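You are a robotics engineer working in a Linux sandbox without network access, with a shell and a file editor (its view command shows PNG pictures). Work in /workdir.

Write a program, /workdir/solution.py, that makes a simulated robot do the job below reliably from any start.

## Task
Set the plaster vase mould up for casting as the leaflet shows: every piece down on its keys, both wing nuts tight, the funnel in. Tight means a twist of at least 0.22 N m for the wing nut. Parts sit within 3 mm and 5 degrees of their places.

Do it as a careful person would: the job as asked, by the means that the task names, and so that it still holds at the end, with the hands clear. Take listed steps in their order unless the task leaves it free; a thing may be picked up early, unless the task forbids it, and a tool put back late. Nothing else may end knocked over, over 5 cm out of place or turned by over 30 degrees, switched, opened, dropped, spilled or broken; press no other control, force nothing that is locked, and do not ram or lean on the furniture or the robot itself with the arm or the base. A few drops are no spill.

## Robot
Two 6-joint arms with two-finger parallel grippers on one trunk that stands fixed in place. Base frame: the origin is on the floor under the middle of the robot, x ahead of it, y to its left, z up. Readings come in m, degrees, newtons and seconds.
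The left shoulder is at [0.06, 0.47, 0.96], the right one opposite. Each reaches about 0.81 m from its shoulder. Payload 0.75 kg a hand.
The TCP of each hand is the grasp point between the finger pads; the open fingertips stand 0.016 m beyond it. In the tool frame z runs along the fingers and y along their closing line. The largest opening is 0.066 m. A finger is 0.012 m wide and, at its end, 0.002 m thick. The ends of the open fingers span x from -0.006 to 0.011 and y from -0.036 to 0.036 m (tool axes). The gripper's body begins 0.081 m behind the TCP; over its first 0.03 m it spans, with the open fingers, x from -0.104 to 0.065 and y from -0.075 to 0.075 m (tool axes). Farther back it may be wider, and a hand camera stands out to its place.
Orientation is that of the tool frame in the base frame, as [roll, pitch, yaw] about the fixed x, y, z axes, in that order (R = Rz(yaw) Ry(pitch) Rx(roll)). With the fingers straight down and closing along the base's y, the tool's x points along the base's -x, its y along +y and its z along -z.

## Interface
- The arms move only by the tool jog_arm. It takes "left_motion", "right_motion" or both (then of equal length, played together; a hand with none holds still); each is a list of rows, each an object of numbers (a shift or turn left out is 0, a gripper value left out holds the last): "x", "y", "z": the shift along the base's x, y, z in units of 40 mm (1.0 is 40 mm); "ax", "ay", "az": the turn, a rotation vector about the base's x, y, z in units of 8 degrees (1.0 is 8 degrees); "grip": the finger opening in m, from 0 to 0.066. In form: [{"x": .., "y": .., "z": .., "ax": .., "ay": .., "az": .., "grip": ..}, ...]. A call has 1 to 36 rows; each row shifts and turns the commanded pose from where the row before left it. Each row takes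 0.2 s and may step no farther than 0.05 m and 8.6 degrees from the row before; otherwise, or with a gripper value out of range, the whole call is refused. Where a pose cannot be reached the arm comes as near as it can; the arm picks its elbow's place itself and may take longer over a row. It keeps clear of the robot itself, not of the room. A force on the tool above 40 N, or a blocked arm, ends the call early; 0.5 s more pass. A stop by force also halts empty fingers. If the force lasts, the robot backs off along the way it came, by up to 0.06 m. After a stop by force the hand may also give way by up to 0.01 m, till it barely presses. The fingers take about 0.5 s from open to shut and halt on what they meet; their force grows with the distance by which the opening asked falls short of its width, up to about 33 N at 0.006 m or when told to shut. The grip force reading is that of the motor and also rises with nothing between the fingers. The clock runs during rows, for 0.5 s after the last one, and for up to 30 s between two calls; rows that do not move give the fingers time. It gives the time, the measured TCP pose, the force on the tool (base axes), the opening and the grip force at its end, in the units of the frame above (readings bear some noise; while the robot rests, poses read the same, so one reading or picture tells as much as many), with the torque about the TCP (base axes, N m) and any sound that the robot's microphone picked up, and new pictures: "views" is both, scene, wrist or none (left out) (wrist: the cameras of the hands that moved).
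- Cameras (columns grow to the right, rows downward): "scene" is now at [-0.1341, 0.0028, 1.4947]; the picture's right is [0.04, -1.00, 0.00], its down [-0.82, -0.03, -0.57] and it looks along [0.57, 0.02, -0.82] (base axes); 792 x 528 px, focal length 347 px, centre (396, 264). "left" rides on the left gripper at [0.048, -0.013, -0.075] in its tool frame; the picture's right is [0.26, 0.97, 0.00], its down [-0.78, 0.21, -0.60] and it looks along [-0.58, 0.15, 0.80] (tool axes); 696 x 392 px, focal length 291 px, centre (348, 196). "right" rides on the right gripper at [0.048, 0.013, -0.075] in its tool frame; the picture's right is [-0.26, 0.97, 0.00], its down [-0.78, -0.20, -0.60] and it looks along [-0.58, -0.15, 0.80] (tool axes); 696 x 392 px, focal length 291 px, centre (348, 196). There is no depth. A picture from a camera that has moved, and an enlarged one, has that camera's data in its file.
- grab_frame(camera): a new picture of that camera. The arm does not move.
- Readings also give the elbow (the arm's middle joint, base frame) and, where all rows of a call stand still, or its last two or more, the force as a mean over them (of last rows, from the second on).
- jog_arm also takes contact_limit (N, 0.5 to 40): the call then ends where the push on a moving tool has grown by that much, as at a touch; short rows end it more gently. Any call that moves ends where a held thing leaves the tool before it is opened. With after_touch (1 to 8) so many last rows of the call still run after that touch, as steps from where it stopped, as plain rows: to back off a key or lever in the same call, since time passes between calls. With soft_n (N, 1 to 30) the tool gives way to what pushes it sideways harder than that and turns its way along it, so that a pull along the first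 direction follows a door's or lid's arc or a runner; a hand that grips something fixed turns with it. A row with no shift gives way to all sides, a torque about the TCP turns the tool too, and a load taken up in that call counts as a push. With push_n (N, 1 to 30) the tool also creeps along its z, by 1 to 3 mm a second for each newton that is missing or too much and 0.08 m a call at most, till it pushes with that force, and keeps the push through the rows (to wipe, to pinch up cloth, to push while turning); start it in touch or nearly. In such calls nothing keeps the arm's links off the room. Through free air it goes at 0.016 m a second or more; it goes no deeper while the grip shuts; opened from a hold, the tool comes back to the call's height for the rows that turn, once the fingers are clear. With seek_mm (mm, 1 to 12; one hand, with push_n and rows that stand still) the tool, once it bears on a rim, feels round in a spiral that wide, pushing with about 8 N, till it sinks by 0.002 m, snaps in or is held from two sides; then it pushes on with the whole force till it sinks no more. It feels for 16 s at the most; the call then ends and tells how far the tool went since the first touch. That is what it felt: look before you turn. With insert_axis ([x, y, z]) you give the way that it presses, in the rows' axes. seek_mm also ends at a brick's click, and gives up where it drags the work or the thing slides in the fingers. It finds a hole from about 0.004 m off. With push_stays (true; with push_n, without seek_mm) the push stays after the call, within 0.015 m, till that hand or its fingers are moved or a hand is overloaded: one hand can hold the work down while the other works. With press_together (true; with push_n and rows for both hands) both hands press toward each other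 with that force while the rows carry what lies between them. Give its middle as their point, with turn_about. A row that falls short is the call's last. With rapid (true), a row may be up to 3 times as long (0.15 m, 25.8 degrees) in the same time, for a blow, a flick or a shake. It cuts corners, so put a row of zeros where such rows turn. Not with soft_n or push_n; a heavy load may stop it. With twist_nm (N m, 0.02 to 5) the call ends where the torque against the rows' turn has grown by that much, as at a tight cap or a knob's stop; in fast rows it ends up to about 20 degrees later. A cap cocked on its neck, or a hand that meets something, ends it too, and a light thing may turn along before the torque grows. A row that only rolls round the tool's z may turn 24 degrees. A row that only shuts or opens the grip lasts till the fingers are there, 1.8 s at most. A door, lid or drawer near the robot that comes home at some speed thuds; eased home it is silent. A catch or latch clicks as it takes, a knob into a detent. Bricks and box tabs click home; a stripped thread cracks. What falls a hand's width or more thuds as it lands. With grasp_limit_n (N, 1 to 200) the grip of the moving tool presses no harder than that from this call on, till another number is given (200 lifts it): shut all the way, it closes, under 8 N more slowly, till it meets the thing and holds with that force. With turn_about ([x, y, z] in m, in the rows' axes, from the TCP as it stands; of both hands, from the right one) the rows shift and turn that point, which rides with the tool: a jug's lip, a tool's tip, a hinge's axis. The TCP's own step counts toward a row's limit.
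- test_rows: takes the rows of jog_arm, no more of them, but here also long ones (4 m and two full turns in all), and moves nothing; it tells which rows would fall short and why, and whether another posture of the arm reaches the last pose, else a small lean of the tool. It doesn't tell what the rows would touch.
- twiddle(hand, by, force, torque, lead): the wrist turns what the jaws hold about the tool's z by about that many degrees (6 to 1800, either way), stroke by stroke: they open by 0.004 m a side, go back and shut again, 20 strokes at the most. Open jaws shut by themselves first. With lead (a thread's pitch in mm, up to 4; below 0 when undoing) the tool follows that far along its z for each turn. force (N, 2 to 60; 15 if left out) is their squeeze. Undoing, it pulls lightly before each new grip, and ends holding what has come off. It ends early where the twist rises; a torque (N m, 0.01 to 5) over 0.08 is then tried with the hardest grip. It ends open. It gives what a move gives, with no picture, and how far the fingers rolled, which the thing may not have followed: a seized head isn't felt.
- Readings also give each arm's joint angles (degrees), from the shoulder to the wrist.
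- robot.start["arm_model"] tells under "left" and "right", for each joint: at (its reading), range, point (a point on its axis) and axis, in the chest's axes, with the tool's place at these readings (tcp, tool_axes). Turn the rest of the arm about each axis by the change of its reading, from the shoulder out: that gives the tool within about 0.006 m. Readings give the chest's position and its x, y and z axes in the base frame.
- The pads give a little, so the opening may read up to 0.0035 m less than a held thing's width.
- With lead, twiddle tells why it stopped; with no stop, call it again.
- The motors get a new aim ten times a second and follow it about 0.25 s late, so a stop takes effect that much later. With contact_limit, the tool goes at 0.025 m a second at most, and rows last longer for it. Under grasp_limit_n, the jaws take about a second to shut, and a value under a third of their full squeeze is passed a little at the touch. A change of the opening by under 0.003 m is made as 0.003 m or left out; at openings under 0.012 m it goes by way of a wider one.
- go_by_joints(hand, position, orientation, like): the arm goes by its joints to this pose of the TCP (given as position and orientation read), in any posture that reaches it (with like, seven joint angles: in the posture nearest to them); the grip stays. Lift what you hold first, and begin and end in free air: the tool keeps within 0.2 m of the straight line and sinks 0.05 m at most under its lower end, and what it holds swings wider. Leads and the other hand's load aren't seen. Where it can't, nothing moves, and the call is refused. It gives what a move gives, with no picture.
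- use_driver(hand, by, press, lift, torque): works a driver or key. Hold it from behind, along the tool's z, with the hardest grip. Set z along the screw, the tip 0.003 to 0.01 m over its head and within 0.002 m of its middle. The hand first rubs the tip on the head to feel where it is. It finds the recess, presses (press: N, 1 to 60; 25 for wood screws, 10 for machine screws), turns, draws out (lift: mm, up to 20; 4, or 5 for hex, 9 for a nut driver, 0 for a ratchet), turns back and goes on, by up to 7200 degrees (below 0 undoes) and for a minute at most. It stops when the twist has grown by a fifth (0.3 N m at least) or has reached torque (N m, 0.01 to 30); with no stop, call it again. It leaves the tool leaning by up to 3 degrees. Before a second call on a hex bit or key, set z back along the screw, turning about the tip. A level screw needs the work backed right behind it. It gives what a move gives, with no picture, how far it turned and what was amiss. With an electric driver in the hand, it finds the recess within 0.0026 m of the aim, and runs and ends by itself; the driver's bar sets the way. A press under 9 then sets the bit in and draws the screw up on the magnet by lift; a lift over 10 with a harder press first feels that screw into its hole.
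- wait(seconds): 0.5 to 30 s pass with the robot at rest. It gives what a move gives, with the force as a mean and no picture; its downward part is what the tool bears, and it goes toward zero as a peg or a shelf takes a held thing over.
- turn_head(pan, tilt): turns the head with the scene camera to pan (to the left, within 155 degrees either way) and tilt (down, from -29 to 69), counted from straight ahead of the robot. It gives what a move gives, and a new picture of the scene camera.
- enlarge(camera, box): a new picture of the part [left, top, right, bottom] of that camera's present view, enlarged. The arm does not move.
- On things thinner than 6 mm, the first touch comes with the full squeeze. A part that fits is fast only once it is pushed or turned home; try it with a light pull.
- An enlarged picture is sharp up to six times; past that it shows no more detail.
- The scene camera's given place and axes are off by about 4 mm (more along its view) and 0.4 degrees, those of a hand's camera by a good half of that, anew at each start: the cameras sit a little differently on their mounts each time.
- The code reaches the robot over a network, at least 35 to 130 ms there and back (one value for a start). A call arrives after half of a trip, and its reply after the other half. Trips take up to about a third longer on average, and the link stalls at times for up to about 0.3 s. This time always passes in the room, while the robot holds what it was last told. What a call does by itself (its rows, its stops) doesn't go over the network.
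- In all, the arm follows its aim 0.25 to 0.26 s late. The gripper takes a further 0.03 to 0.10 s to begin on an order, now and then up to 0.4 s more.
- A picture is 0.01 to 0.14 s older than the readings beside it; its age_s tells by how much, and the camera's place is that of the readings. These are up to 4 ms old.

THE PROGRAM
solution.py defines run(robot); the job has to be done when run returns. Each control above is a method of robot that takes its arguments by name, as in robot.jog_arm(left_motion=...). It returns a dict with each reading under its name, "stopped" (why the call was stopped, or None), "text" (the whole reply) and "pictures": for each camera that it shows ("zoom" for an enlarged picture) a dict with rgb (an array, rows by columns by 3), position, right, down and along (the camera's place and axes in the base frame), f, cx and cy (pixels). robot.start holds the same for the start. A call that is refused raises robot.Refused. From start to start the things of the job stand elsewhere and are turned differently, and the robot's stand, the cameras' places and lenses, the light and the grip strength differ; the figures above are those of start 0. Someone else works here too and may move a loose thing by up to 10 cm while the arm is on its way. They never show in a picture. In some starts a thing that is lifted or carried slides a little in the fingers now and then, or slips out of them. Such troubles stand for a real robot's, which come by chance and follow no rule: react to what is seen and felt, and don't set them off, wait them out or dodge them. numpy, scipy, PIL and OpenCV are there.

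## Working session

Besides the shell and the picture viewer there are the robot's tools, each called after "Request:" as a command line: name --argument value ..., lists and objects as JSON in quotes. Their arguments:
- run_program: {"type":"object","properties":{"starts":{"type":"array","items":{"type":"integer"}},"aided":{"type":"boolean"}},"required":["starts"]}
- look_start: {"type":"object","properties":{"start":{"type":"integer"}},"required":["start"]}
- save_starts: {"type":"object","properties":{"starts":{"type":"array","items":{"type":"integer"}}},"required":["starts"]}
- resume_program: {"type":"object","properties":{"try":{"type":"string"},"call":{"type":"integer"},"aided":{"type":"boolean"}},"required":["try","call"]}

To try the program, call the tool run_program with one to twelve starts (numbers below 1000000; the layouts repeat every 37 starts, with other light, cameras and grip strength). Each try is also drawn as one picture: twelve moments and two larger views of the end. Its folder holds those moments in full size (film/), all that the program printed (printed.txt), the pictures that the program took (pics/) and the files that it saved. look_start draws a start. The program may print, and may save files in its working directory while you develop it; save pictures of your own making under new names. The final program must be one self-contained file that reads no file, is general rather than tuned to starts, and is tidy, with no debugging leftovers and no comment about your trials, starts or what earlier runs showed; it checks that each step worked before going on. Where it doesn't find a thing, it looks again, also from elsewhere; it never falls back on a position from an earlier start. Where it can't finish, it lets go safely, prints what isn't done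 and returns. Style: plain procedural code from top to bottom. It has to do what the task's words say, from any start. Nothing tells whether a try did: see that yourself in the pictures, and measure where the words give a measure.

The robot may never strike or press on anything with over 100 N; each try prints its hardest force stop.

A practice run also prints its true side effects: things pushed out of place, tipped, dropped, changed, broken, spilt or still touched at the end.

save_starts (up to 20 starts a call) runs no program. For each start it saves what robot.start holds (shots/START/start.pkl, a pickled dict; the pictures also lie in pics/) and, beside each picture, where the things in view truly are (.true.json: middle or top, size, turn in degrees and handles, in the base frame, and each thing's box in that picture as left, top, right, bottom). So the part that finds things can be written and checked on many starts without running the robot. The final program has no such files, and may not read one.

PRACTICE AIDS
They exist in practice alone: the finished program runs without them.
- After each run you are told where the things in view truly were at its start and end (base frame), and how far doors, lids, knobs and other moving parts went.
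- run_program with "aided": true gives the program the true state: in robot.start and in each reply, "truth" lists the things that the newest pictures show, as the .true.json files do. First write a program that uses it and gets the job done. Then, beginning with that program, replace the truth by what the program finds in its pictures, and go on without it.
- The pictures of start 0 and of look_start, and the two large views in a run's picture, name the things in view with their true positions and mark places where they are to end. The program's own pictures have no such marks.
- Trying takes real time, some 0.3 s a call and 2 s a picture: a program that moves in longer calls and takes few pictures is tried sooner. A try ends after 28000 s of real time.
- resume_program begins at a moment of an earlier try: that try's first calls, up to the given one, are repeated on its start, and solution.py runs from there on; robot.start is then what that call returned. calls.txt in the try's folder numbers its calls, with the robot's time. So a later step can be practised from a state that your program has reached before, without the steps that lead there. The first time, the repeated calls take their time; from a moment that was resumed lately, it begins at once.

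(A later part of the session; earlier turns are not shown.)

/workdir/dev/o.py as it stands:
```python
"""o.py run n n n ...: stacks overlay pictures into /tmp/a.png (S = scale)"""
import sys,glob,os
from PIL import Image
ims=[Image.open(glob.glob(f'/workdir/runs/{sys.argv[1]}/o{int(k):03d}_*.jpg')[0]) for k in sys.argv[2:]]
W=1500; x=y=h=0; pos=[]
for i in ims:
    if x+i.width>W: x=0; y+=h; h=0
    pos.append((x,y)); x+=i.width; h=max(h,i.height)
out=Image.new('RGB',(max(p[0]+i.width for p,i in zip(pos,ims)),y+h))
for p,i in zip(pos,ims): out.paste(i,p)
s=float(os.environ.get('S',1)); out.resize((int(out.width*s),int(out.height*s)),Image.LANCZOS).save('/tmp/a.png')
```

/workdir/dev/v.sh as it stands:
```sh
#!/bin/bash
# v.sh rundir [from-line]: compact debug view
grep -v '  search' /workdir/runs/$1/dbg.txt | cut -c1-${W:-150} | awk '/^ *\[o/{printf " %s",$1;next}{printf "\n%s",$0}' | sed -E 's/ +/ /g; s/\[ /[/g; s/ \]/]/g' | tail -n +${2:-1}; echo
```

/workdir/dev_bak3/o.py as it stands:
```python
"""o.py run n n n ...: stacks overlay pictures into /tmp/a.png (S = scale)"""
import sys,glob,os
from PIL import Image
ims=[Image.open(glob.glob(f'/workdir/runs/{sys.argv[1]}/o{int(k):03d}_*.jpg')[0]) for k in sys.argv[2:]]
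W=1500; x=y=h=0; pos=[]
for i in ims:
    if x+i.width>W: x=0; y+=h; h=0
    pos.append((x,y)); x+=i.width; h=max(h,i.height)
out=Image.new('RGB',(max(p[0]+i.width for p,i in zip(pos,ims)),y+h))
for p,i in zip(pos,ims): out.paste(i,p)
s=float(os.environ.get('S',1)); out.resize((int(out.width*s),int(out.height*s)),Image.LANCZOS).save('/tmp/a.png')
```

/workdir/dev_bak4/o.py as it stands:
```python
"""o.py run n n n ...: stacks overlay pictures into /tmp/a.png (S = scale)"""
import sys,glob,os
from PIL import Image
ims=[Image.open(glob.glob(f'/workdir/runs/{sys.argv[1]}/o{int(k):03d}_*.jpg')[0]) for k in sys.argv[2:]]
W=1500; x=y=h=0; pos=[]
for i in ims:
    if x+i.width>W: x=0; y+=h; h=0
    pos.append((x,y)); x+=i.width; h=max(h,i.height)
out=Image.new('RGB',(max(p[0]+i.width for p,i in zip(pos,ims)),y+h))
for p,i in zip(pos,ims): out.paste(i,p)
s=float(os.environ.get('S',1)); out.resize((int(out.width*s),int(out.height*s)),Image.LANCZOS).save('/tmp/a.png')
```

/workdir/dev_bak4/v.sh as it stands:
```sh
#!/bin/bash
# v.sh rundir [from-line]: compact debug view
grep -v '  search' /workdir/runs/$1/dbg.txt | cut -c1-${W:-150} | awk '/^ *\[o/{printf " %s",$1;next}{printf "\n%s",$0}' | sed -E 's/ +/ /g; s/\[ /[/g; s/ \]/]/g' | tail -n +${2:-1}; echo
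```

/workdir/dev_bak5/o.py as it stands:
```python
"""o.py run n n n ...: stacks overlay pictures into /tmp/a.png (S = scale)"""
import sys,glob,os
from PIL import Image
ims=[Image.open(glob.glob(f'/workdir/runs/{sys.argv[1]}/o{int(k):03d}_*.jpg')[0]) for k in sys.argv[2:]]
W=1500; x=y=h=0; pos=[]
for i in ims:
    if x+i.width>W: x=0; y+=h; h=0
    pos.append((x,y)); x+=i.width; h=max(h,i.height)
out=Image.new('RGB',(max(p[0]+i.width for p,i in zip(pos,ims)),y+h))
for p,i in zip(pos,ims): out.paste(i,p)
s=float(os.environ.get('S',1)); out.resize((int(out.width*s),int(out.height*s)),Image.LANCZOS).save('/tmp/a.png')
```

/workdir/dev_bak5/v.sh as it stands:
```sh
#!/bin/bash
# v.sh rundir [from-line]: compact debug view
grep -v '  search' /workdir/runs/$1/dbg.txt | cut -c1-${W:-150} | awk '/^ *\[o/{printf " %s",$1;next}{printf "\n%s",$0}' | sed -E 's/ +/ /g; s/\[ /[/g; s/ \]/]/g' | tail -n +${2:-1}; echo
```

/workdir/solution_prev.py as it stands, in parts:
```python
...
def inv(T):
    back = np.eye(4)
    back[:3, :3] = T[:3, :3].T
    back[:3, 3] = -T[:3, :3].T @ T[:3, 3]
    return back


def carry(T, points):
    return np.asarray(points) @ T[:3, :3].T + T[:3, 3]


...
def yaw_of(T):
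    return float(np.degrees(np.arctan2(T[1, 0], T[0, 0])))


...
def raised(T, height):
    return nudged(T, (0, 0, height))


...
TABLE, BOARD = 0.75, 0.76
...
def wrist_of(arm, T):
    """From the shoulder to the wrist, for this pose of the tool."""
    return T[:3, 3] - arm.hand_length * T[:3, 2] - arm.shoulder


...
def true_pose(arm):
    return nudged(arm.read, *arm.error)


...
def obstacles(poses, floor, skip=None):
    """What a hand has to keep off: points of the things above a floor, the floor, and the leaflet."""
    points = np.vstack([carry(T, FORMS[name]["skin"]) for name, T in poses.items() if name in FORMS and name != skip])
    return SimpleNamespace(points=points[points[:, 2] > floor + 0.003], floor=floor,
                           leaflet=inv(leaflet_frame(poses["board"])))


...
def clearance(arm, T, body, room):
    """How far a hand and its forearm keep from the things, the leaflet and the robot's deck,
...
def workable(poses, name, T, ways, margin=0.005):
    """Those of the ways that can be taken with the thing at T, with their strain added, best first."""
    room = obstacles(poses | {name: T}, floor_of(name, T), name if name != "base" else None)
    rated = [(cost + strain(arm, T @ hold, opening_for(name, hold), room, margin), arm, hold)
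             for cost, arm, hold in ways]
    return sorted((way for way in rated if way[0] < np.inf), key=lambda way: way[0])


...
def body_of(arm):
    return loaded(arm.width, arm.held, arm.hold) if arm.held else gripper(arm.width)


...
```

```bash
sed -n '600,700p' /tmp/119.txt | cut -c1-170 | grep -v "settle"
```

```text
 load base:1.00/52 top:1.00/26 bar:0.78/23 board:1.00/208 [o135]
 sight 0.94 [-6.7 10.5 1.3] [2.9 0.1 -2.6] off [-0.4 -0.4 -1.4] [0.4 0.1 0.1] 
 hold 0.83 [-0.1 0. 0.1] [-0.1 -0.1 0.1]
 load base:1.00/54 top:1.00/18 bar:0.86/28 board:1.00/208 [o136]
 sight 0.94 [-6.7 10.3 1.5] [3. 0.1 -2.5] off [-0. -0.1 0.2] [0.1 -0. 0.1] 
 lower over 4.2 [0.8 1.7 4.] [0.4 -0.6 0.1]
 hold 0.82 [-0.4 -0.2 -1.] [0.9 -6.2 -0.1]
 load base:1.00/54 top:1.00/12 bar:0.83/29 board:1.00/210 [o137]
 sight 0.94 [-7.1 10.1 2.] [3. 0.1 -2.4] off [-0.4 -0.2 0.5] [-0. -0. 0.1] 
 lower over 5.6 [0.7 1.6 4.2] [-1.5 4.7 0.9]
 hold 0.87 [0.1 -0. -0.2] [0.3 -0.5 0.]
 load base:0.96/56 top:1.00/8 bar:0.88/33 board:1.00/209 [o138]
 sight 0.93 [-7. 10.8 2.6] [2.7 -0. -1.8] off [0.1 0.7 0.6] [-0.2 -0.1 0.6] 
SETBACK 8 nut1 1196.4
PUT BACK nut1 1196.4
 hold 0.93 [-0.3 -0.1 0.8] [-0.2 0.8 0.3]
 load Hnut1:0.99/110 funnel:0.77/105 board:1.00/261 [o139]
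 sight 0.92 [-0.7 9.6 0.7] [-0.8 -5.7 -2.] off [0.2 0.6 -0.] [-0.1 -0.1 -0.1] L
STOPPED 1211.7 stopped in row 9 (right hand): the force on the tool passed its limit at 56 N (the readings are from after the stop); the commanded pose is now the measure
STOPPED 1214.7 stopped in row 12 (right hand): the force on the tool passed its limit at 52 N (the readings are from after the stop); the commanded pose is now the measur
 hold 0.93 [0.1 -0. -0.1] [0.2 0.1 0.1]
 load Hnut1:0.96/100 nut2:0.97/217 funnel:0.69/75 board:0.99/309 [o140]
 sight 0.92 [-0.9 9.4 1.] [-0.7 -5.4 -2.] off [-0.2 -0.3 0.3] [0.1 0.3 -0.] 
 lower over 123.4 [12.3 3.3 122.3] [3.4 1.4 3.2]
STOPPED 1218.1 stopped in row 13 (right hand): the force on the tool passed its limit at 45 N (the readings are from after the stop); the commanded pose is now the measur
 put down short [16.8 1.9 118.8]
 gone nut1 0.11
 firm top:0.79[0.5 -0.1] bar:0.30[-0.1 0.3]
 mould bar 0.95 1 [1.9 0.9 3.2] [5.8 -0.4 0.5] [o141]
CALL 726 ['bar'] missing [] 1230.4
 TRUTH bar [0.392, 0.042, 0.892] [0.876, 0.908] -92.0 belief off [-2. 9. 7.]
SEAT bar left 2.1 1230.4
 thing [-1. -0.7 0.9] [-0.6 -0.3 -0.2] bar:0.99/254 base:0.97/119 top:1.00/128 [o142]
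 sight 0.95 [-4.6 1.9 -1.6] [1.5 -2.8 -2.3] off [0.4 -0.5 -2.7] [-0.1 0.6 -0.2] L
 thing [-0.4 -0.4 -0.1] [-0.1 -0.2 0.] bar:0.99/251 base:0.97/91 top:1.00/122 [o143]
 sight 0.95 [-4.9 1.7 -1.6] [1.5 -3. -2.4] off [-0.3 -0.2 0.] [-0. -0.1 -0.1] 
 reach bar short -0.2 [-0.6 -0.4 -0.2]
 grip bar width 0.035 33.0
 hold 0.93 [0.5 0.2 -1.3] [0.2 0.2 0.2]
 load Hbar:0.98/358 base:0.98/42 top:0.96/27 board:0.91/384 [o144]
 sight 0.93 [-4.9 1.8 -1.2] [2.1 -3.2 -2.] off [-0. -0.5 -1.1] [0.5 0.2 0.2] L
 hold 0.93 [-0.2 0. 0.2] [0.3 -0.1 0.1]
 load Hbar:0.96/356 base:0.97/38 top:1.00/23 board:0.89/458 [o145]
 sight 0.91 [-5.2 2.3 -1.3] [2.2 -3.3 -2.3] off [-0.3 0.5 -0.1] [0. -0. -0.3] 
 hold 0.94 [-0.6 0.3 0.6] [-0.5 -0.1 0.]
 load Hbar:0.99/358 base:1.00/35 top:0.95/21 nut1:0.56/81 board:0.85/447 [o146]
 sight 0.88 [-5.2 2.9 -0.7] [2.1 -3.2 -2.5] off [0. 0.6 0.6] [-0. 0. -0.2] 
 lower over -3.5 [0.5 0.4 -3.7] [-0. -0.4 -0.2]
 hold 0.91 [-0. -0.1 -0.1] [0.1 -0. -0.]
 load Hbar:0.97/291 base:0.86/73 top:0.49/67 nut1:0.84/32 funnel:0.88/41 board:0.85/434 [o147]
 sight 0.87 [-5.1 3. -0.6] [2. -3.2 -2.7] off [0.1 0.2 0.1] [-0.2 -0. -0.2] 
 lower over -0.1 [-0.2 -0.7 -0.5] [-0.3 0.1 -0.2]
 firm top:0.99[0.5 -0.2]
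 mould bar 0.95 1 [0.3 -0.4 -1.5] [0.1 0.2 0.3] [o148]
CALL 760 ['nut1'] missing [] 1279.7
SEAT nut1 right 4.8 1279.7
 thing [2.6 -2.4 0.] [-0. 0. 2.7] nut1:0.54/133 nut2:0.89/237 funnel:0.84/238 board:0.97/377 [o149]
 sight 0.5 [-2.8 14.3 1.6] [2.2 -2.4 -1.6] off [-0. 0.6 -0.7] [-0.7 0.1 0.2] L
SETBACK 9 nut1 1290.4
 firm top:0.99[0.5 -0.1] bar:0.96[-0.7 -0.6] [o150]
CALL 769 ['nut1'] missing [] 1300.1
SEAT nut1 right 5.6 1300.1
 thing [2.3 0.5 0.1] [-0. -0. -17.1] nut1:0.47/197 nut2:0.53/34 funnel:0.89/189 base:0.96/72 board:0.95/273 [o151]
 sight 0.44 [-5. 13.1 1.3] [2.9 -1. -1.6] off [-0.4 -1.2 -0.7] [-0.3 0. 0.1] L
SETBACK 10 nut1 1311.7
 firm top:0.99[0.5 -0.1] bar:0.98[-0.7 -0.6] [o152]
CALL 779 ['nut1'] missing [] 1322.5
SEAT nut1 right 5.8 1322.5
 thing [2.9 -2.1 0.1] [-0. 0. -1.1] nut1:0.58/142 nut2:0.88/236 funnel:0.84/233 board:0.98/377 [o153]
 sight 0.55 [-2.9 14.1 1.8] [2.2 -2.4 -1.7] off [-0.2 0.4 -0.5] [-0.8 0. 0.2] L
SETBACK 11 nut1 1334.0
 firm top:0.99[0.5 -0.1] bar:0.97[-0.7 -0.6] [o154]
CALL 788 ['nut1'] missing [] 1343.7
SEAT nut1 right 6.6 1343.7
 thing [1.5 1.5 0.2] [-0. -0. -21.] nut1:0.48/207 foot:0.11/9 blue2:0.00/6 nut2:0.64/36 funnel:0.89/181 base:0.92/66 board:0.96/270 [o155]
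 sight 0.46 [-6.2 14.6 1.3] [2.9 -1.1 -1.8] off [-1.7 0.2 -0.7] [-0.3 -0.1 -0.1] L
SETBACK 12 nut1 1355.4
 firm top:0.99[0.5 -0.1] bar:0.97[-0.7 -0.6] [o156]
CALL 798 ['nut1'] missing [] 1366.2
SEAT nut1 right 6.6 1366.2
 thing [-6.1 3.9 0.2] [0. 0. -53.6] nut1:0.84/220 funnel:1.00/187 base:0.99/69 board:0.62/296 [o157]
 sight 0.8 [-7.8 6.6 -4.1] [0. 1.4 -2.5] off [-2.1 -1.4 -2.8] [-0. -0.7 -0.1] L
SETBACK 13 nut1 1379.6
 gone nut1 0.4
 firm top:0.99[0.5 -0.1] bar:0.97[-0.7 -0.6] [o158]
CALL 809 ['nut1'] missing [] 1391.7
SEAT nut1 right 7.0 1391.7
 thing [2.4 -2.6 0.] [-0. 0. 4.7] nut1:0.60/130 nut2:0.82/237 funnel:0.85/235 board:0.96/377 [o159]
 sight 0.56 [-2.5 14.5 1.9] [2.1 -2.4 -1.6] off [0.6 1. 0.3] [-0.7 -0. 0.] L
SETBACK 14 nut1 1403.2
 firm top:0.99[0.5 -0.1] bar:0.97[-0.6 -0.6] [o160]
CALL 818 ['nut1'] missing [] 1412.8
```

```bash
cd /workdir/dev; S=0.8 python3 o.py 025_start119 139 140 149 157; grep -n "SEAT nut1" -A22 /workdir/runs/025_start115/dbg.txt | grep "\[o" | head -8
```

```text
347-      [o066]
350-      [o067]
358-      [o068]
362-      [o069]
457-      [o088]
460-      [o089]
467-      [o090]
471-      [o091]
```

View /tmp/a.png

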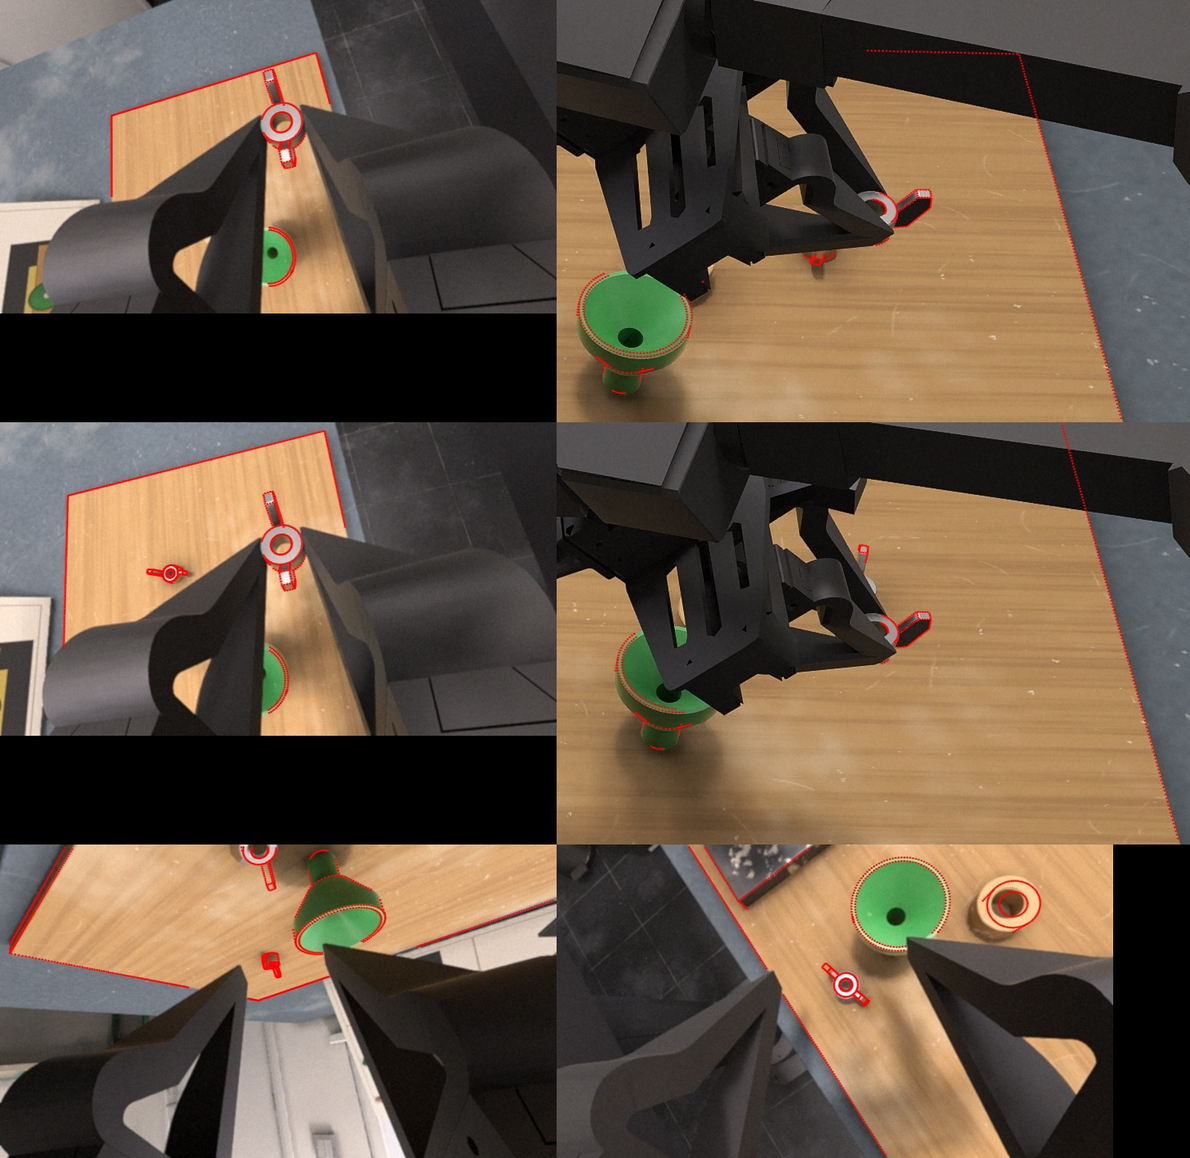

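```bash
cd /workdir/dev; head -30 tools.py; ls /workdir/runs/025_start119/ | grep -E "s1(38|39|40)_"; grep -E "^12[01][0-9]\." /workdir/runs/025_start119/moves.txt | cut -c1-200
```

```text
import sys,json,pickle,glob,time
sys.path.insert(0,'/workdir/dev')
from sheet import sheet
from PIL import Image
for _f in sorted(glob.glob('/workdir/dev/p[0-9]_*.py')): exec(compile(open(_f).read(),_f,'exec'))
np.set_printoptions(precision=4,suppress=True,linewidth=170)
def loadpic(path):
    c=json.load(open(path+'.json')); c['rgb']=np.array(Image.open(path+'.png').convert('RGB')); return c
def overlay(view,poses,names,forms,scale=1):
    im=cv2.resize(view['rgb'],None,fx=scale,fy=scale,interpolation=cv2.INTER_CUBIC).clip(0,255).astype('uint8')
    for n in names:
        own,px,nr,d=visible_edges(view,poses,n,forms)
        for p in px: cv2.circle(im,tuple(((p+.5)*scale*16-8).astype(int)),12,(255,0,0),-1,cv2.LINE_AA,4)
    return im
def tpose(t):
    return flat(t['centre'][0],t['centre'][1],t['foot_top_z'][0],t['yaw'])
KIND={'mould clamp base':'base','white mould foot':'foot','blue mould half':'blue','pink mould half':'pink','yellow mould top':'top','wooden clamp bar':'bar','green slip funnel':'funnel','wing nut':'nut','mould ware board':'board'}
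def truth(things):
    P={}
    for t in things:
        k=KIND.get(t['name'])
        if k is None: continue
        if k in('blue','pink','nut'): k+='2' if k+'1' in P else '1'
        P[k]=tpose(t)
    return P
def start_truth(s): return truth(json.load(open(f'/workdir/shots/{s%37}/pics/000_scene.true.json'))['things'])
def read_pose(r,h):
    T=np.eye(4); T[:3,:3]=Rotation.from_euler('xyz',r[h+'_orientation'],degrees=True).as_matrix(); T[:3,3]=r[h+'_position']; return T
def plan_view(P,title='',extra=()):
    im=np.full((330,620,3),255,'uint8'); px=lambda p:(int(310-p[1]*600),int(330-(p[0]-.18)*600))
s138_705.pkl
s139_709.pkl
s140_714.pkl
1207.3 r 1 n36 want [-14.55  -8.97  15.78   9.93  66.64  84.4 ] miss [ 0.04  0.49 -0.2  -0.04  0.73  0.03] bias [ 0.06 -1.4  -0.72 -0.27 -0.14  0.15] d 161.9 mm [1.2 0.5 1.1]
1209.3 r 1 n3 want [-0.1  -0.41  0.73  0.49 -0.06 -0.37] miss [-0.05 -0.17  0.32  0.04 -0.31 -0.15] bias [ 0.1  -0.91 -0.92 -0.31  0.58  0.18] d 1.2 mm [-0.1  0.6  0.4]
1211.7 r 1 n16 want [ -0.05  15.46   4.48   2.6  -18.35   8.42] miss [  0.65  12.48   1.34   0.94 -10.55   8.2 ] bias [ 0.08 -1.   -0.75 -0.29  0.41  0.1 ] d 10.0 mm [  5.9   1.4 114.1]
1214.7 r 0 n35 want [  0.65  14.41   0.78   1.01 -11.8    8.74] miss [ 1.19 14.48  0.71  1.1  -9.96 10.4 ] bias [ 0.08 -1.   -0.75 -0.29  0.41  0.1 ] d 10.0 mm [ 12.2   1.7 125.6]
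1218.1 r 0 n35 want [  1.08  15.09   0.59   1.19 -10.45  10.39] miss [ 1.6  15.38 -0.03  1.1  -8.39 11.59] bias [ 0.08 -1.   -0.75 -0.29  0.41  0.1 ] d 10.0 mm [ 16.8   1.9 126.8]
1219.1 r 0 n1 want [0. 0. 0. 0. 0. 0.] miss [-0.03  0.06  0.16  0.15 -0.39 -0.37] bias [ 0.08 -1.   -0.75 -0.29  0.41  0.1 ] d 10.2 mm [ 0.  -0.2  1.9]
```

```bash
cd /workdir/dev; cat > /tmp/c.py <<'E'
exec(open('/workdir/dev/tools.py').read())
dbg=lambda *a:None
kind,poses,arm,args=pickle.load(open('/workdir/runs/025_start119/s139_709.pkl','rb'))
print({k:(T[:3,3].round(3).tolist(),round(yaw_of(T))) for k,T in poses.items()})
name=arm.held; ways=[(0,arm,arm.hold)]
goal=poses[name]; print('workable',workable(poses,name,goal,ways,0.002))
room=obstacles(poses,BOARD,name)
for h in np.arange(0,0.2,0.02):
    T=raised(goal@arm.hold,h); print(round(h,2),np.round(clearance(arm,T,body_of(arm),room),3))
print(true_pose(arm)); print(goal@arm.hold)
kind,poses,arm,args=pickle.load(open('/workdir/runs/025_start119/s140_714.pkl','rb'))
T=true_pose(arm); print(T, clearance(arm,T,body_of(arm),room), arm.angles)
own=carry(inv(T),room.points)
for k,planes in enumerate(body_of(arm)['solids']):
    g=(planes[:, :3] @ own.T + planes[:, 3:]).max(axis=0); i=g.argmin(); print(k,g[i].round(3),own[i].round(3),room.points[i].round(3))
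print('wrist',wrist_of(arm,T)+arm.shoulder, arm.hand_length)
E
python3 /tmp/c.py
```

```text
{'head': ([-0.132, 0.001, 1.496], -90), 'board': ([0.476, 0.031, 0.75], -91), 'base': ([0.387, 0.05, 0.76], 87), 'foot': ([0.388, 0.049, 0.774], 87), 'blue1': ([0.39, 0.077, 0.792], 87), 'blue2': ([0.386, 0.02, 0.792], -93), 'pink1': ([0.386, 0.02, 0.828], -93), 'pink2': ([0.39, 0.076, 0.828], 87), 'funnel': ([0.408, -0.138, 0.76], -2), 'bar': ([0.387, 0.049, 0.88], 86), 'nut2': ([0.491, -0.241, 0.76], 167), 'top': ([0.388, 0.049, 0.864], 87), 'nut1': ([0.362, -0.225, 0.76], 91)}
workable []
0.0 [ 0.045 -0.008]
0.02 [0.044 0.012]
0.04 [0.041 0.032]
0.06 [0.046 0.052]
0.08 [0.056 0.072]
0.1 [0.064 0.092]
0.12 [0.068 0.112]
0.14 [0.079 0.132]
0.16 [0.096 0.152]
0.18 [0.114 0.172]
[[-0.0311 -0.9991 -0.0285  0.3534]
 [-0.6438  0.0418 -0.7641 -0.1942]
 [ 0.7646 -0.0054 -0.6445  0.9477]
 [ 0.      0.      0.      1.    ]]
[[ 0.0057  1.      0.0075  0.3622]
 [ 0.6293 -0.0095  0.7771 -0.237 ]
 [ 0.7772  0.0003 -0.6293  0.7733]
 [ 0.      0.      0.      1.    ]]
[[ 0.0339 -0.9994 -0.0111  0.3643]
 [-0.6888 -0.0153 -0.7248 -0.1929]
 [ 0.7242  0.0322 -0.6889  0.8961]
 [ 0.      0.      0.      1.    ]] (np.float64(-0.0048472529719314275), np.float64(0.12056116218577029)) [ 52.4317  40.6351  71.7979 -24.2837 106.8473 -42.4581]
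0 0.065 [-0.103 -0.021 -0.126] [ 0.384 -0.03   0.908]
1 0.065 [-0.103 -0.021 -0.126] [ 0.384 -0.03   0.908]
2 0.077 [-0.103 -0.021 -0.126] [ 0.384 -0.03   0.908]
3 0.063 [-0.103 -0.021 -0.126] [ 0.384 -0.03   0.908]
4 0.124 [-0.08  -0.047  0.036] [ 0.409 -0.163  0.812]
5 -0.005 [-0.107 -0.018 -0.127] [ 0.38  -0.027  0.906]
6 0.07 [-0.082 -0.066  0.032] [ 0.427 -0.158  0.812]
7 0.075 [-0.08  -0.052  0.035] [ 0.413 -0.162  0.812]
8 0.064 [-0.088 -0.066  0.026] [ 0.427 -0.151  0.812]
wrist [ 0.3665 -0.048   1.0338] 0.19981641574205078
```

```bash
cd /workdir/dev; W=200 ./v.sh 025_start115 > /tmp/115.txt; awk '/SEAT nut1/{f=1} /STROKE/{f=0} f' /tmp/115.txt | grep -E "lower over|SEAT|firm|mould|TRUTH" | cut -c1-150; awk '/SEAT nut2/{f=1} /STROKE/{f=0} f' /tmp/115.txt | grep -E "lower over|SEAT|firm|mould|TRUTH" | cut -c1-150; for r in 023_start41 ; do W=200 ./v.sh $r | awk '/SEAT nut2/{f=1} /STROKE/{f=0} f' | grep -E "lower over|SEAT|firm|mould|TRUTH" | cut -c1-150; done; S=1 python3 o.py 025_start115 69 70
```

```text
SEAT nut1 right 0.2 676.2
 lower over 5.0 [-1. 1. 5.] [0.3 -0.2 0.1]
 lower over 6.4 [-0.5 3.2 6.2] [0.9 -0.9 -0.2]
 lower over 6.1 [0.1 4.3 6.] [1.1 -0.7 0.2]
 lower over 5.4 [-0.8 1.2 5.1] [0.3 -0.8 0.1]
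 lower over 5.8 [-0.5 1.6 5.5] [0.1 -0.8 0.1]
 lower over -0.7 [1.1 1.2 -0.8] [0.1 -0.3 0.6]
 firm top:1.00[-0.2 0.8] bar:0.97[-0.4 0.5] [o087]
SEAT nut1 right 0.2 796.8
 lower over 6.2 [-0.2 3.2 6.1] [0.9 -0.5 -0.]
 lower over 6.1 [0. 2.1 5.9] [0.3 -0.6 -0.1]
 lower over 4.5 [-1.2 1. 4.3] [0.3 0.6 0.1]
 lower over 5.8 [-0.3 2.2 5.5] [0.5 -1.2 -0.2]
 lower over 5.4 [-0.5 1.9 5.3] [-0.1 -0.4 -0.]
 lower over -2.1 [-2.5 0. -2.2] [0. 0.2 0.2]
 firm top:1.00[-0.2 0.8] bar:0.97[-0.3 0.5] [o109]
SEAT nut1 right 0.3 924.7
 lower over 6.1 [-0.6 3.9 6.] [0.4 -0.3 -0.2]
 lower over 6.1 [-0.1 2.8 6.] [-0. -0.2 -0.2]
 lower over 6.1 [-0.1 3. 6.] [0.2 -0.3 -0.1]
 lower over 5.8 [-0.1 2.1 5.6] [0.2 -0.6 -0.2]
 lower over 4.4 [-0.7 1. 4.4] [0.1 -0.3 -0.1]
 lower over 0.1 [1.8 0.4 -0.4] [-0.9 -1.3 0.4]
 firm top:1.00[-0.2 0.9] bar:0.97[-0.3 0.5] [o131]
SEAT nut1 right 0.3 1050.3
 lower over 4.6 [0.4 1.3 3.8] [-2.7 -0.8 -1.1]
 lower over 4.9 [0.3 1.1 3.5] [-4.3 2.4 -1.2]
 lower over 4.6 [0.3 1.4 4.2] [-1.2 0.2 -0.5]
 lower over -1.7 [-0.2 0.2 -1.8] [-0. -0.2 -1.5]
 firm top:1.00[-0.4 0.7] bar:0.98[-0.5 0.4]
 mould nut1 0.93 1 [0. -0.4 6.6] [-0.3 -0.7 -31.7] [o146]
SEAT nut2 right 4.6 1368.0
 lower over 6.1 [0.3 0.5 4.1] [-6.3 3. 1.3]
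 lower over 5.1 [0.3 1.4 4.9] [0.3 -0.5 -0.4]
 lower over 4.5 [0.3 0.9 4.4] [0.2 -0.1 -0.3]
 lower over 5.4 [1.5 1.2 5.3] [0.3 -0.4 -0.3]
 lower over 0.9 [0.4 1.1 0.9] [-0. -0.1 -0.7]
 firm top:1.00[0.5 1.] bar:0.99[-1.1 -0.6]
 mould nut1 0.93 1 [-0.3 -0. 1.6] [0.2 -0.2 -87.3]
 mould nut2 0.91 1 [0. 0.2 7.] [-0. 0.2 147.1] [o179]
SEAT nut2 right 4.5 877.2
 lower over 5.2 [0.3 0.5 5.1] [0.3 -0.6 -0.1]
 lower over 5.8 [-0.3 -0.4 5.3] [-1.2 0.5 0.1]
 lower over 5.1 [0. 0.5 4.6] [-1.1 0.7 0.1]
 lower over 5.5 [0.9 0.5 5.4] [0.4 -0.7 -0.1]
 lower over -1.1 [-0.4 0.2 -1.3] [-0.4 -0.2 -0.1]
 firm top:1.00[2. -0.1] bar:0.99[0.3 -0.9]
 mould nut1 0.92 1 [-0.1 -0.2 0.4] [-0.9 -0.9 -88.5]
 mould nut2 0.9 1 [0. 0.1 7.] [0.4 0.2 150.4] [o099]
```

View /tmp/a.png

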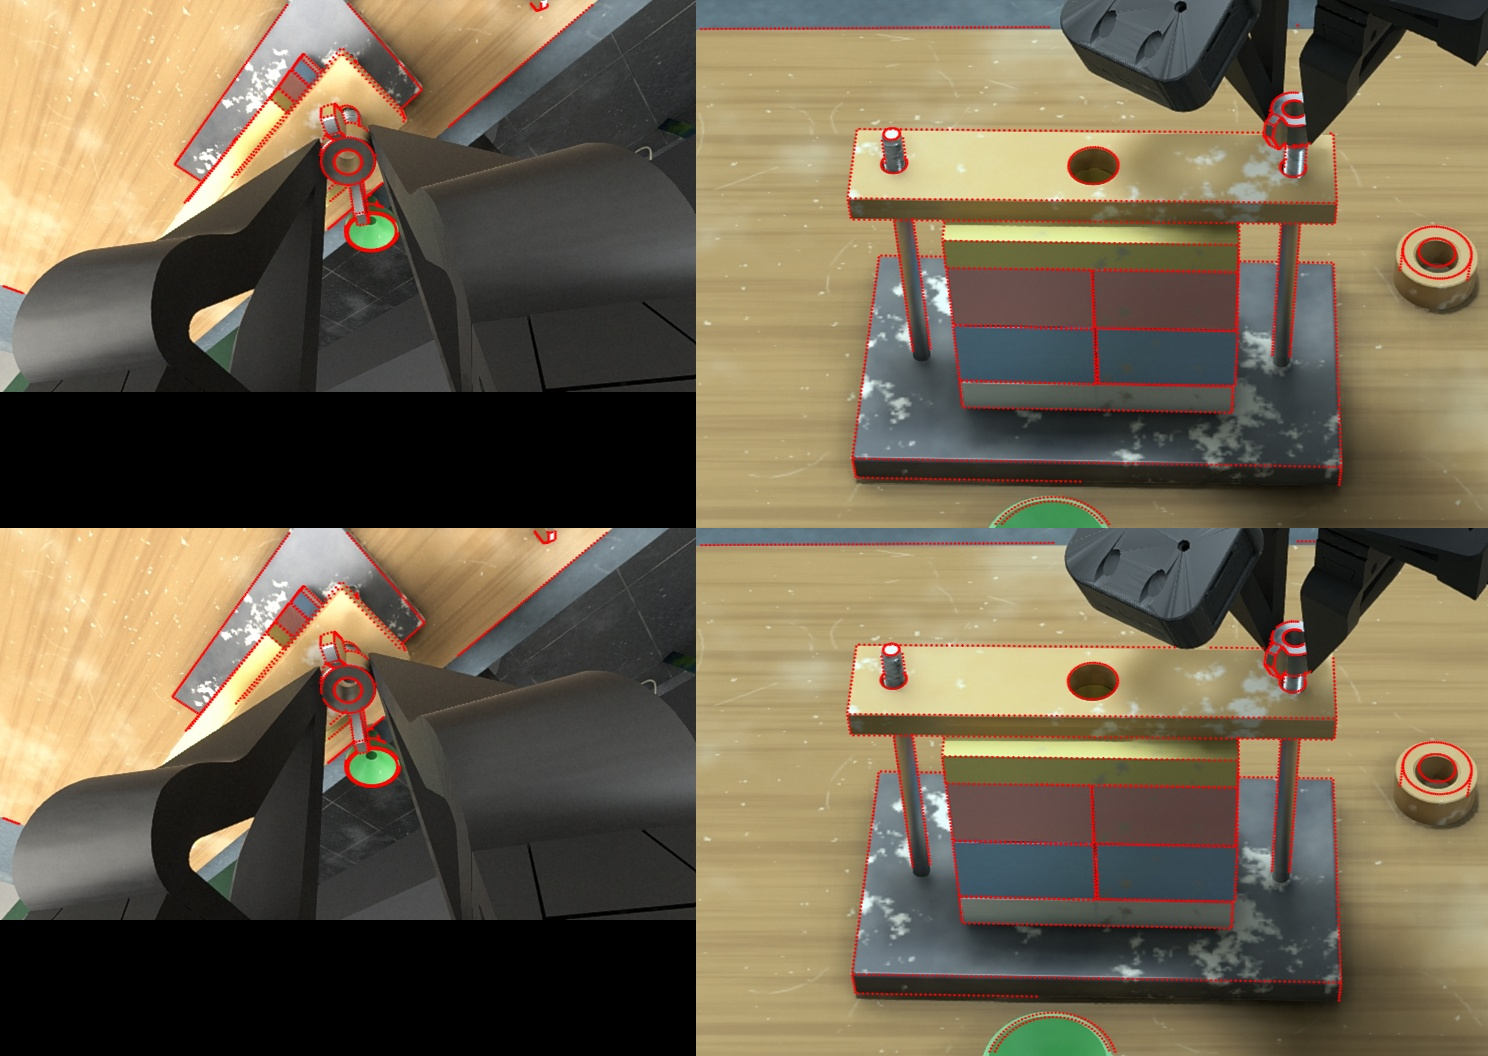

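```bash
cd /workdir/dev; awk '$1>700 && $1<760' /workdir/runs/025_start115/moves.txt | sed -E 's/ +/ /g; s/\[ /[/g' | cut -c1-190; sed -n '/SEAT nut1/,/SETBACK/p' /tmp/115.txt | head -70 | grep -E "settle|lower|sight" | cut -c1-120 | head -40
```

```text
709.7 r 1 n49 want [16.6 16.28 -58.84 0.22 42.15 -154.83] miss [-0.03 -0.6 0.35 0.03 -0.29 -0.13] bias [-0. -1.07 -0.47 -0.02 -0.07 0.28] d 86.7 mm [-0.2 0. -4.1]
712.5 r 1 n3 want [0.09 -1.25 2.37 -0.43 -1.75 1.08] miss [0.04 -0.15 0.29 0.09 -0.18 0.15] bias [-0.03 -1.67 -0.12 0.02 -0.35 0.15] d 1.1 mm [0.6 -0.3 0. ]
714.2 r 1 n4 want [0.04 -0.62 4.01 0.09 -3.44 0.17] miss [0.07 0.41 -0.79 0.04 0.62 -0.22] bias [-0.01 -1.75 0.03 0.07 -0.45 0.23] d 1.0 mm [0.5 -0.7 -0. ]
716.6 r 1 n3 want [-0.14 0.18 -0.22 -0.15 0.33 -0.41] miss [0.12 0.53 -0.88 -0.22 0.57 -0.11] bias [0.02 -1.54 -0.37 0.09 -0.13 0.12] d 0.7 mm [-0.1 -0.7 0.6]
718.6 r 0 n6 want [0.12 0.42 2.1 -0.22 -2.3 -0.09] miss [0.01 1. -0.41 0.21 0.1 -0. ] bias [0.07 -1.33 -0.72 -0. 0.1 0.08] d 0.9 mm [0.4 -0.8 7.7]
721.0 r 1 n3 want [-0. 0.05 -1.35 -0. 1.3 -0.02] miss [0.08 0.06 0.2 0.07 -0.22 0.09] bias [0.07 -1.33 -0.72 -0. 0.1 0.08] d 1.1 mm [0.7 -0.8 1.7]
723.4 r 1 n3 want [-0.17 0.04 -0.08 -0.1 0.44 -0.05] miss [0.08 0.33 -0.61 -0.18 0.48 0.2 ] bias [0.11 -1.29 -0.61 0.04 -0.02 0.12] d 0.7 mm [-0. -0.2 -0. ]
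724.9 r 1 n3 want [0.08 0.3 -0.26 -0.18 0.15 0.2 ] miss [-0.02 0.19 -0.1 0.25 -0.04 0.12] bias [0.14 -1.16 -0.86 -0.03 0.18 0.2 ] d 0.6 mm [0.3 -0.7 1.4]
727.3 r 1 n3 want [-0.18 0.12 0.01 0.12 0.09 -0.01] miss [0.01 0.19 -0.21 -0.06 0.05 -0.2 ] bias [0.14 -1.09 -0.9 0.06 0.16 0.25] d 0.5 mm [-0.3 -0.2 0.8]
729.4 r 0 n6 want [0.01 0.13 2.68 -0.06 -2.77 -0.15] miss [-0.04 1.04 -0.15 -0.01 0.16 -0.14] bias [0.14 -1.03 -0.97 0.04 0.18 0.18] d 0.9 mm [0.2 0.9 9.5]
731.8 r 1 n3 want [-0. 0.03 -1.1 0. 1.07 -0.02] miss [-0.01 0.21 -0.81 0.06 0.5 0.04] bias [0.14 -1.03 -0.97 0.04 0.18 0.18] d 1.1 mm [-0.5 -0.8 -2.2]
734.2 r 1 n3 want [-0.58 1.13 -2.14 0.41 2.36 -0.71] miss [-0.11 0.49 -0.63 -0.02 0.55 -0.17] bias [0.14 -0.92 -1.39 0.07 0.44 0.2 ] d 0.7 mm [-0.8 0.8 1.5]
735.6 r 1 n3 want [-0.11 0.52 -1.17 -0.02 1.05 -0.17] miss [-0.11 -0.22 0.58 0.07 -0.55 -0.15] bias [0.09 -0.72 -1.65 0.06 0.66 0.13] d 0.6 mm [-0.7 0.4 0.9]
738.0 r 1 n3 want [-0.4 -0.78 1.66 0.35 -1.23 -0.47] miss [-0.16 -0.49 0.91 0.22 -0.57 -0.26] bias [0.05 -0.79 -1.44 0.09 0.46 0.08] d 0.5 mm [-0.2 1.1 -0.1]
740.1 r 0 n6 want [-0.16 -0.56 3.8 0.22 -3.4 -0.23] miss [-0.15 0.81 0.23 0.12 0.1 -0.14] bias [-0. -0.96 -1.12 0.16 0.27 -0.01] d 0.8 mm [0.3 2. 9.2]
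742.4 r 1 n3 want [-0. 0.04 -1.17 0. 1.13 -0.01] miss [0.18 0.41 0.28 -0.1 0.08 0.17] bias [-0. -0.96 -1.12 0.16 0.27 -0.01] d 1.0 mm [2. 0.1 5.6]
744.8 r 1 n3 want [-0.29 0.92 -1.75 -0.06 3.02 -0.35] miss [-0.06 -0.26 0.17 0.05 -0.15 -0.15] bias [0.09 -0.76 -0.98 0.11 0.31 0.07] d 0.7 mm [-0.4 0.2 -1.7]
746.2 r 1 n3 want [-0.06 -0.37 1.42 0.05 -1.29 -0.14] miss [-0.06 -0.15 -0.22 -0.05 0.11 -0.06] bias [0.06 -0.87 -0.91 0.13 0.25 0.01] d 0.6 mm [-0.9 0.2 -2.6]
748.6 r 1 n3 want [-0.32 -0.64 0.67 -0.01 -0.45 -0.34] miss [-0.05 -0.12 -0.15 -0.05 -0.13 -0.1 ] bias [0.04 -0.92 -0.99 0.11 0.29 -0.01] d 0.6 mm [-1.2 -0.3 -2. ]
750.0 r 1 n3 want [-0.05 -0.12 -0.15 -0.05 -0.13 -0.1 ] miss [0.08 0.17 -0.12 -0.06 0.26 0.03] bias [0.02 -0.96 -1.05 0.09 0.24 -0.05] d 0.5 mm [0.8 0.1 1. ]
752.1 r 0 n6 want [0.08 0.11 2.76 -0.06 -2.56 0.06] miss [0.12 0.96 -0.26 -0.01 -0.07 0.18] bias [0.05 -0.9 -1.09 0.07 0.33 -0.04] d 0.9 mm [0.5 -1.1 8. ]
754.4 r 1 n3 want [-0. 0.03 -1.31 0. 1.28 -0.02] miss [-0.02 0.13 -0.46 0.05 0.3 0.08] bias [0.05 -0.9 -1.09 0.07 0.33 -0.04] d 1.1 mm [-0.3 -0.3 -1.2]
756.8 r 1 n3 want [-0.28 0.47 -0.89 -0.02 1.16 -0.22] miss [-0.03 0.09 -0.24 -0.1 0.01 0.12] bias [0.04 -0.84 -1.33 0.1 0.49 0. ] d 0.7 mm [-0.9 -0.2 -0.4]
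758.2 r 1 n3 want [-0.03 0.11 -0.61 -0.1 0.35 0.11] miss [-0. 0.01 -0.1 -0.2 -0.07 0.14] bias [0.03 -0.8 -1.43 0.06 0.49 0.05] d 0.6 mm [-0.9 0. -0.4]
 sight 0.85 [-5.6 -3.6 2.5] [0.5 0.1 -0.4] off [0.5 2.3 1.7] [1. 0.1 0.] L
 sight 0.82 [-6.3 -2.4 2.1] [0. 0. -0.3] off [-0.8 1.2 -0.4] [-0.5 -0.1 0.1] 
 settle 1.8 [0.3 1.5 -0.3] [0.6 0.1 -0.2]
 settle 1.1 [-1. 0.3 -0.2] [0.1 0.1 -0.2]
 sight 0.85 [-2.6 -6.8 1.7] [-0.5 -0.2 -0.] off [1.8 -2.2 0.1] [-0.3 -0.1 0.6] L
 sight 0.82 [-3.3 -6.7 2.5] [-0.6 -0.4 -0.] off [-0.7 0.1 0.8] [-0.1 -0.3 -0.] 
 settle 2.1 [1.1 -1.6 -0.6] [-0.3 0.1 0.3]
 settle 0.7 [0.1 0.7 -0.6] [-0.3 -0. 0.2]
 sight 0.81 [-3.7 -6.9 2.8] [-0.6 -0.5 -0.1] off [-0.3 -0.2 0.3] [-0.1 -0.1 -0.] 
 lower over 5.0 [-1. 1. 5.] [0.3 -0.2 0.1]
 sight 0.85 [-3.1 -6.9 2.6] [-0.6 -0.3 -0.] off [0.6 -0. -0.2] [0.1 0.2 0.] 
 sight 0.84 [-3.2 -6.8 2.6] [-0.6 -0.4 -0.] off [-0.1 0.1 0.] [-0. -0. -0.] 
 settle 1.5 [0.8 -1.2 -1.2] [-0.1 0.2 -0.2]
 settle 0.5 [0.3 0.2 -0.8] [-0.1 -0. 0.2]
 sight 0.86 [-3.1 -7. 2.8] [-0.5 -0.3 -0.] off [0.1 -0.1 0.1] [0.1 0.1 0.] 
 lower over 6.4 [-0.5 3.2 6.2] [0.9 -0.9 -0.2]
 sight 0.87 [-3.2 -6.8 2.] [-0.5 -0.2 -0.1] off [-0. 0.1 -0.7] [0. 0.1 -0.1] 
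 sight 0.84 [-3.5 -6.8 2.1] [-0.6 -0.3 -0.] off [-0.3 0. 0.1] [-0.1 -0.1 0.1] 
 settle 2.7 [1.6 -2.3 -1.] [0.5 0. 0.1]
 settle 1.1 [0.2 -1.1 0.1] [0.3 0.1 0.1]
 sight 0.84 [-3. -7. 2.1] [-0.5 -0.2 0.1] off [0.4 -0.2 0.] [0.1 0.1 0.1] 
 lower over 6.1 [0.1 4.3 6.] [1.1 -0.7 0.2]
 sight 0.86 [-2.6 -6.9 2.2] [-0.4 -0.2 0.] off [0.5 0. 0.1] [0.1 0.1 -0.] 
 sight 0.84 [-3.3 -7.1 2.4] [-0.5 -0.3 -0.1] off [-0.7 -0.2 0.2] [-0.1 -0.2 -0.1] 
 settle 3.2 [2.2 -2.3 2.8] [0.3 -0.3 0.]
 settle 1.4 [1.2 0.3 2.] [0.3 -0.3 0.1]
 settle 0.9 [-0.8 -0.1 -1.] [-0.3 0.2 0.]
 sight 0.82 [-4. -7.1 2.8] [-0.6 -0.4 -0.1] off [-0.7 0. 0.4] [-0.1 -0.1 -0.] 
 lower over 5.4 [-0.8 1.2 5.1] [0.3 -0.8 0.1]
 sight 0.85 [-3.1 -7.1 2.5] [-0.5 -0.2 -0.1] off [0.8 0. -0.4] [0.1 0.2 0.] 
 sight 0.86 [-3.4 -7. 2.3] [-0.5 -0.3 -0.1] off [-0.3 0.1 -0.2] [0. -0. -0.] 
 settle 2.7 [1.8 -2. 0.5] [0. -0. -0.]
 settle 1.1 [0.9 0.2 -1.5] [0. -0. -0.1]
 sight 0.84 [-4.1 -7.4 2.9] [-0.6 -0.4 -0.] off [-0.6 -0.4 0.5] [-0.1 -0.2 0.1] 
 lower over 5.8 [-0.5 1.6 5.5] [0.1 -0.8 0.1]
```

```bash
cd /workdir/dev; grep -n "search nut" /workdir/runs/025_start119/dbg.txt | tail -9; tail -25 /workdir/runs/025_start119/printed.txt | cut -c1-250; sed -n 30,80p tools.py; ls /workdir/runs/025_start119/pics | tail -12
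```

```text
12:  search nut2 0.9 (array([ 0.49 , -0.241,  0.76 ]), 168)
564:  search nut1 0.94 (array([ 0.351, -0.23 ,  0.76 ]), 88)
788:  search nut1 0.83 (array([ 0.365, -0.152,  0.76 ]), 157)
833:  search nut1 0.82 (array([ 0.365, -0.152,  0.76 ]), 156)
842:  search nut1 0.82 (array([ 0.365, -0.152,  0.76 ]), 157)
851:  search nut1 0.81 (array([ 0.365, -0.152,  0.76 ]), 157)
860:  search nut1 0.8 (array([ 0.365, -0.152,  0.76 ]), 156)
870:  search nut1 0.81 (array([ 0.365, -0.152,  0.76 ]), 156)
879:  search nut1 0.81 (array([ 0.365, -0.152,  0.76 ]), 156)
Not done: nut1, nut2, funnel.
setbacks 14 rounds 24 t 1412.8
    im=np.full((330,620,3),255,'uint8'); px=lambda p:(int(310-p[1]*600),int(330-(p[0]-.18)*600))
    for n,T in list(P.items())+list(extra):
        k=n.rstrip('12*')
        if k not in SHAPES: continue
        d=SHAPES[k]['dims']/2
        c=carry(T,np.array([[1,1,0],[1,-1,0],[-1,-1,0],[-1,1,0]])*d)
        col=(255,0,0) if n.endswith('*') else {'blue':(0,0,255),'pink':(255,0,255),'top':(200,200,0),'funnel':(0,160,0),'bar':(140,70,0),'board':(255,170,0)}.get(k,(0,0,0))
        cv2.polylines(im,[np.array([px(p) for p in c])],True,col,1,cv2.LINE_AA)
        if k in('blue','pink'):
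            c=carry(T,[[0,0,0],[.028,0,0]]); cv2.line(im,px(c[0]),px(c[1]),(255,0,0))
        if k=='board': cv2.circle(im,px(carry(T,[.2,0,0])),9,col)
    for y in(.47,-.47): cv2.circle(im,px((.06,y)),int(.59*600),(180,180,180))
    cv2.putText(im,title,(5,15),0,.5,(0,0,0)); return im
def grid(ims,cols,path):
    h=max(i.shape[0] for i in ims); w=max(i.shape[1] for i in ims)
    out=np.zeros((h*((len(ims)+cols-1)//cols),w*cols,3),'uint8')
    for k,i in enumerate(ims): out[k//cols*h:k//cols*h+i.shape[0],k%cols*w:k%cols*w+i.shape[1]]=i
    Image.fromarray(out).save(path)
def dbg(*a): DBG.append(' '.join(str(x) for x in a))
def show(*a,**k): pass
def keep_sight(*a): pass
class Replay:
    def __init__(self,run,call):
        self.dir=f'/workdir/runs/{run}/pics/'; self.call=call
        self.first=int(open(f'/workdir/runs/{run}/first').read()) if glob.glob(f'/workdir/runs/{run}/first') else 0
    def pic(self,cam):
        self.call+=1; return loadpic(self.dir+f'{self.call-self.first:03d}_{cam}')
    def grab_frame(self,camera): return {'pictures':{camera:self.pic(camera)}}
    def enlarge(self,camera,box): return {'pictures':{'zoom':self.pic('zoom')}}
def load_sight(run,f,done):
    kind,poses,arm,args=pickle.load(open(f,'rb')); call=int(f[:-4].split('_')[-1])
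    st=pickle.load(open(sorted(glob.glob(f'/workdir/runs/{run}/state_*.pkl'))[0],'rb'))
    return kind,SimpleNamespace(robot=Replay(run,call),poses=poses,done=set(done),whole=st['whole'],arms=[arm]),arm,args
class Seq:
    """robot that replays the given pictures"""
    def __init__(self,paths): self.paths=list(paths)
    def grab_frame(self,camera): return {'pictures':{camera:loadpic(self.paths.pop(0))}}
    def enlarge(self,camera,box): return {'pictures':{'zoom':loadpic(self.paths.pop(0))}}
def sights(run):
    """all sights of a run, by order: (file, kind, job, arm, args)"""
    import os
    d=f'/workdir/runs/{run}/'
    pics=sorted((p[:-4] for p in glob.glob(d+'pics/*.png')),key=lambda p:int(os.path.basename(p).split('_')[0]))
    idx=[k for k,p in enumerate(pics) if p.endswith(('left','right'))][2:]
    st=pickle.load(open(sorted(glob.glob(d+'state_*.pkl'))[0],'rb')); at=0
    for f in sorted(glob.glob(d+'s[0-9]*.pkl')):
        kind,poses,arm,args=pickle.load(open(f,'rb'))[:4]
        off=lambda k:size(np.array(json.load(open(pics[k]+'.json'))['position'])-(arm.read@arm.told_mount)[:3,3])
        while at<len(idx) and (off(idx[at])>0.004 or not pics[idx[at]].endswith(arm.name)): at+=1
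        if at==len(idx): return
        k=idx[at]; at+=1
865_zoom.json
865_zoom.png
868_right.json
868_right.png
871_zoom.json
871_zoom.png
872_zoom.json
872_zoom.png
873_zoom.json
873_zoom.png
874_zoom.json
874_zoom.png
```

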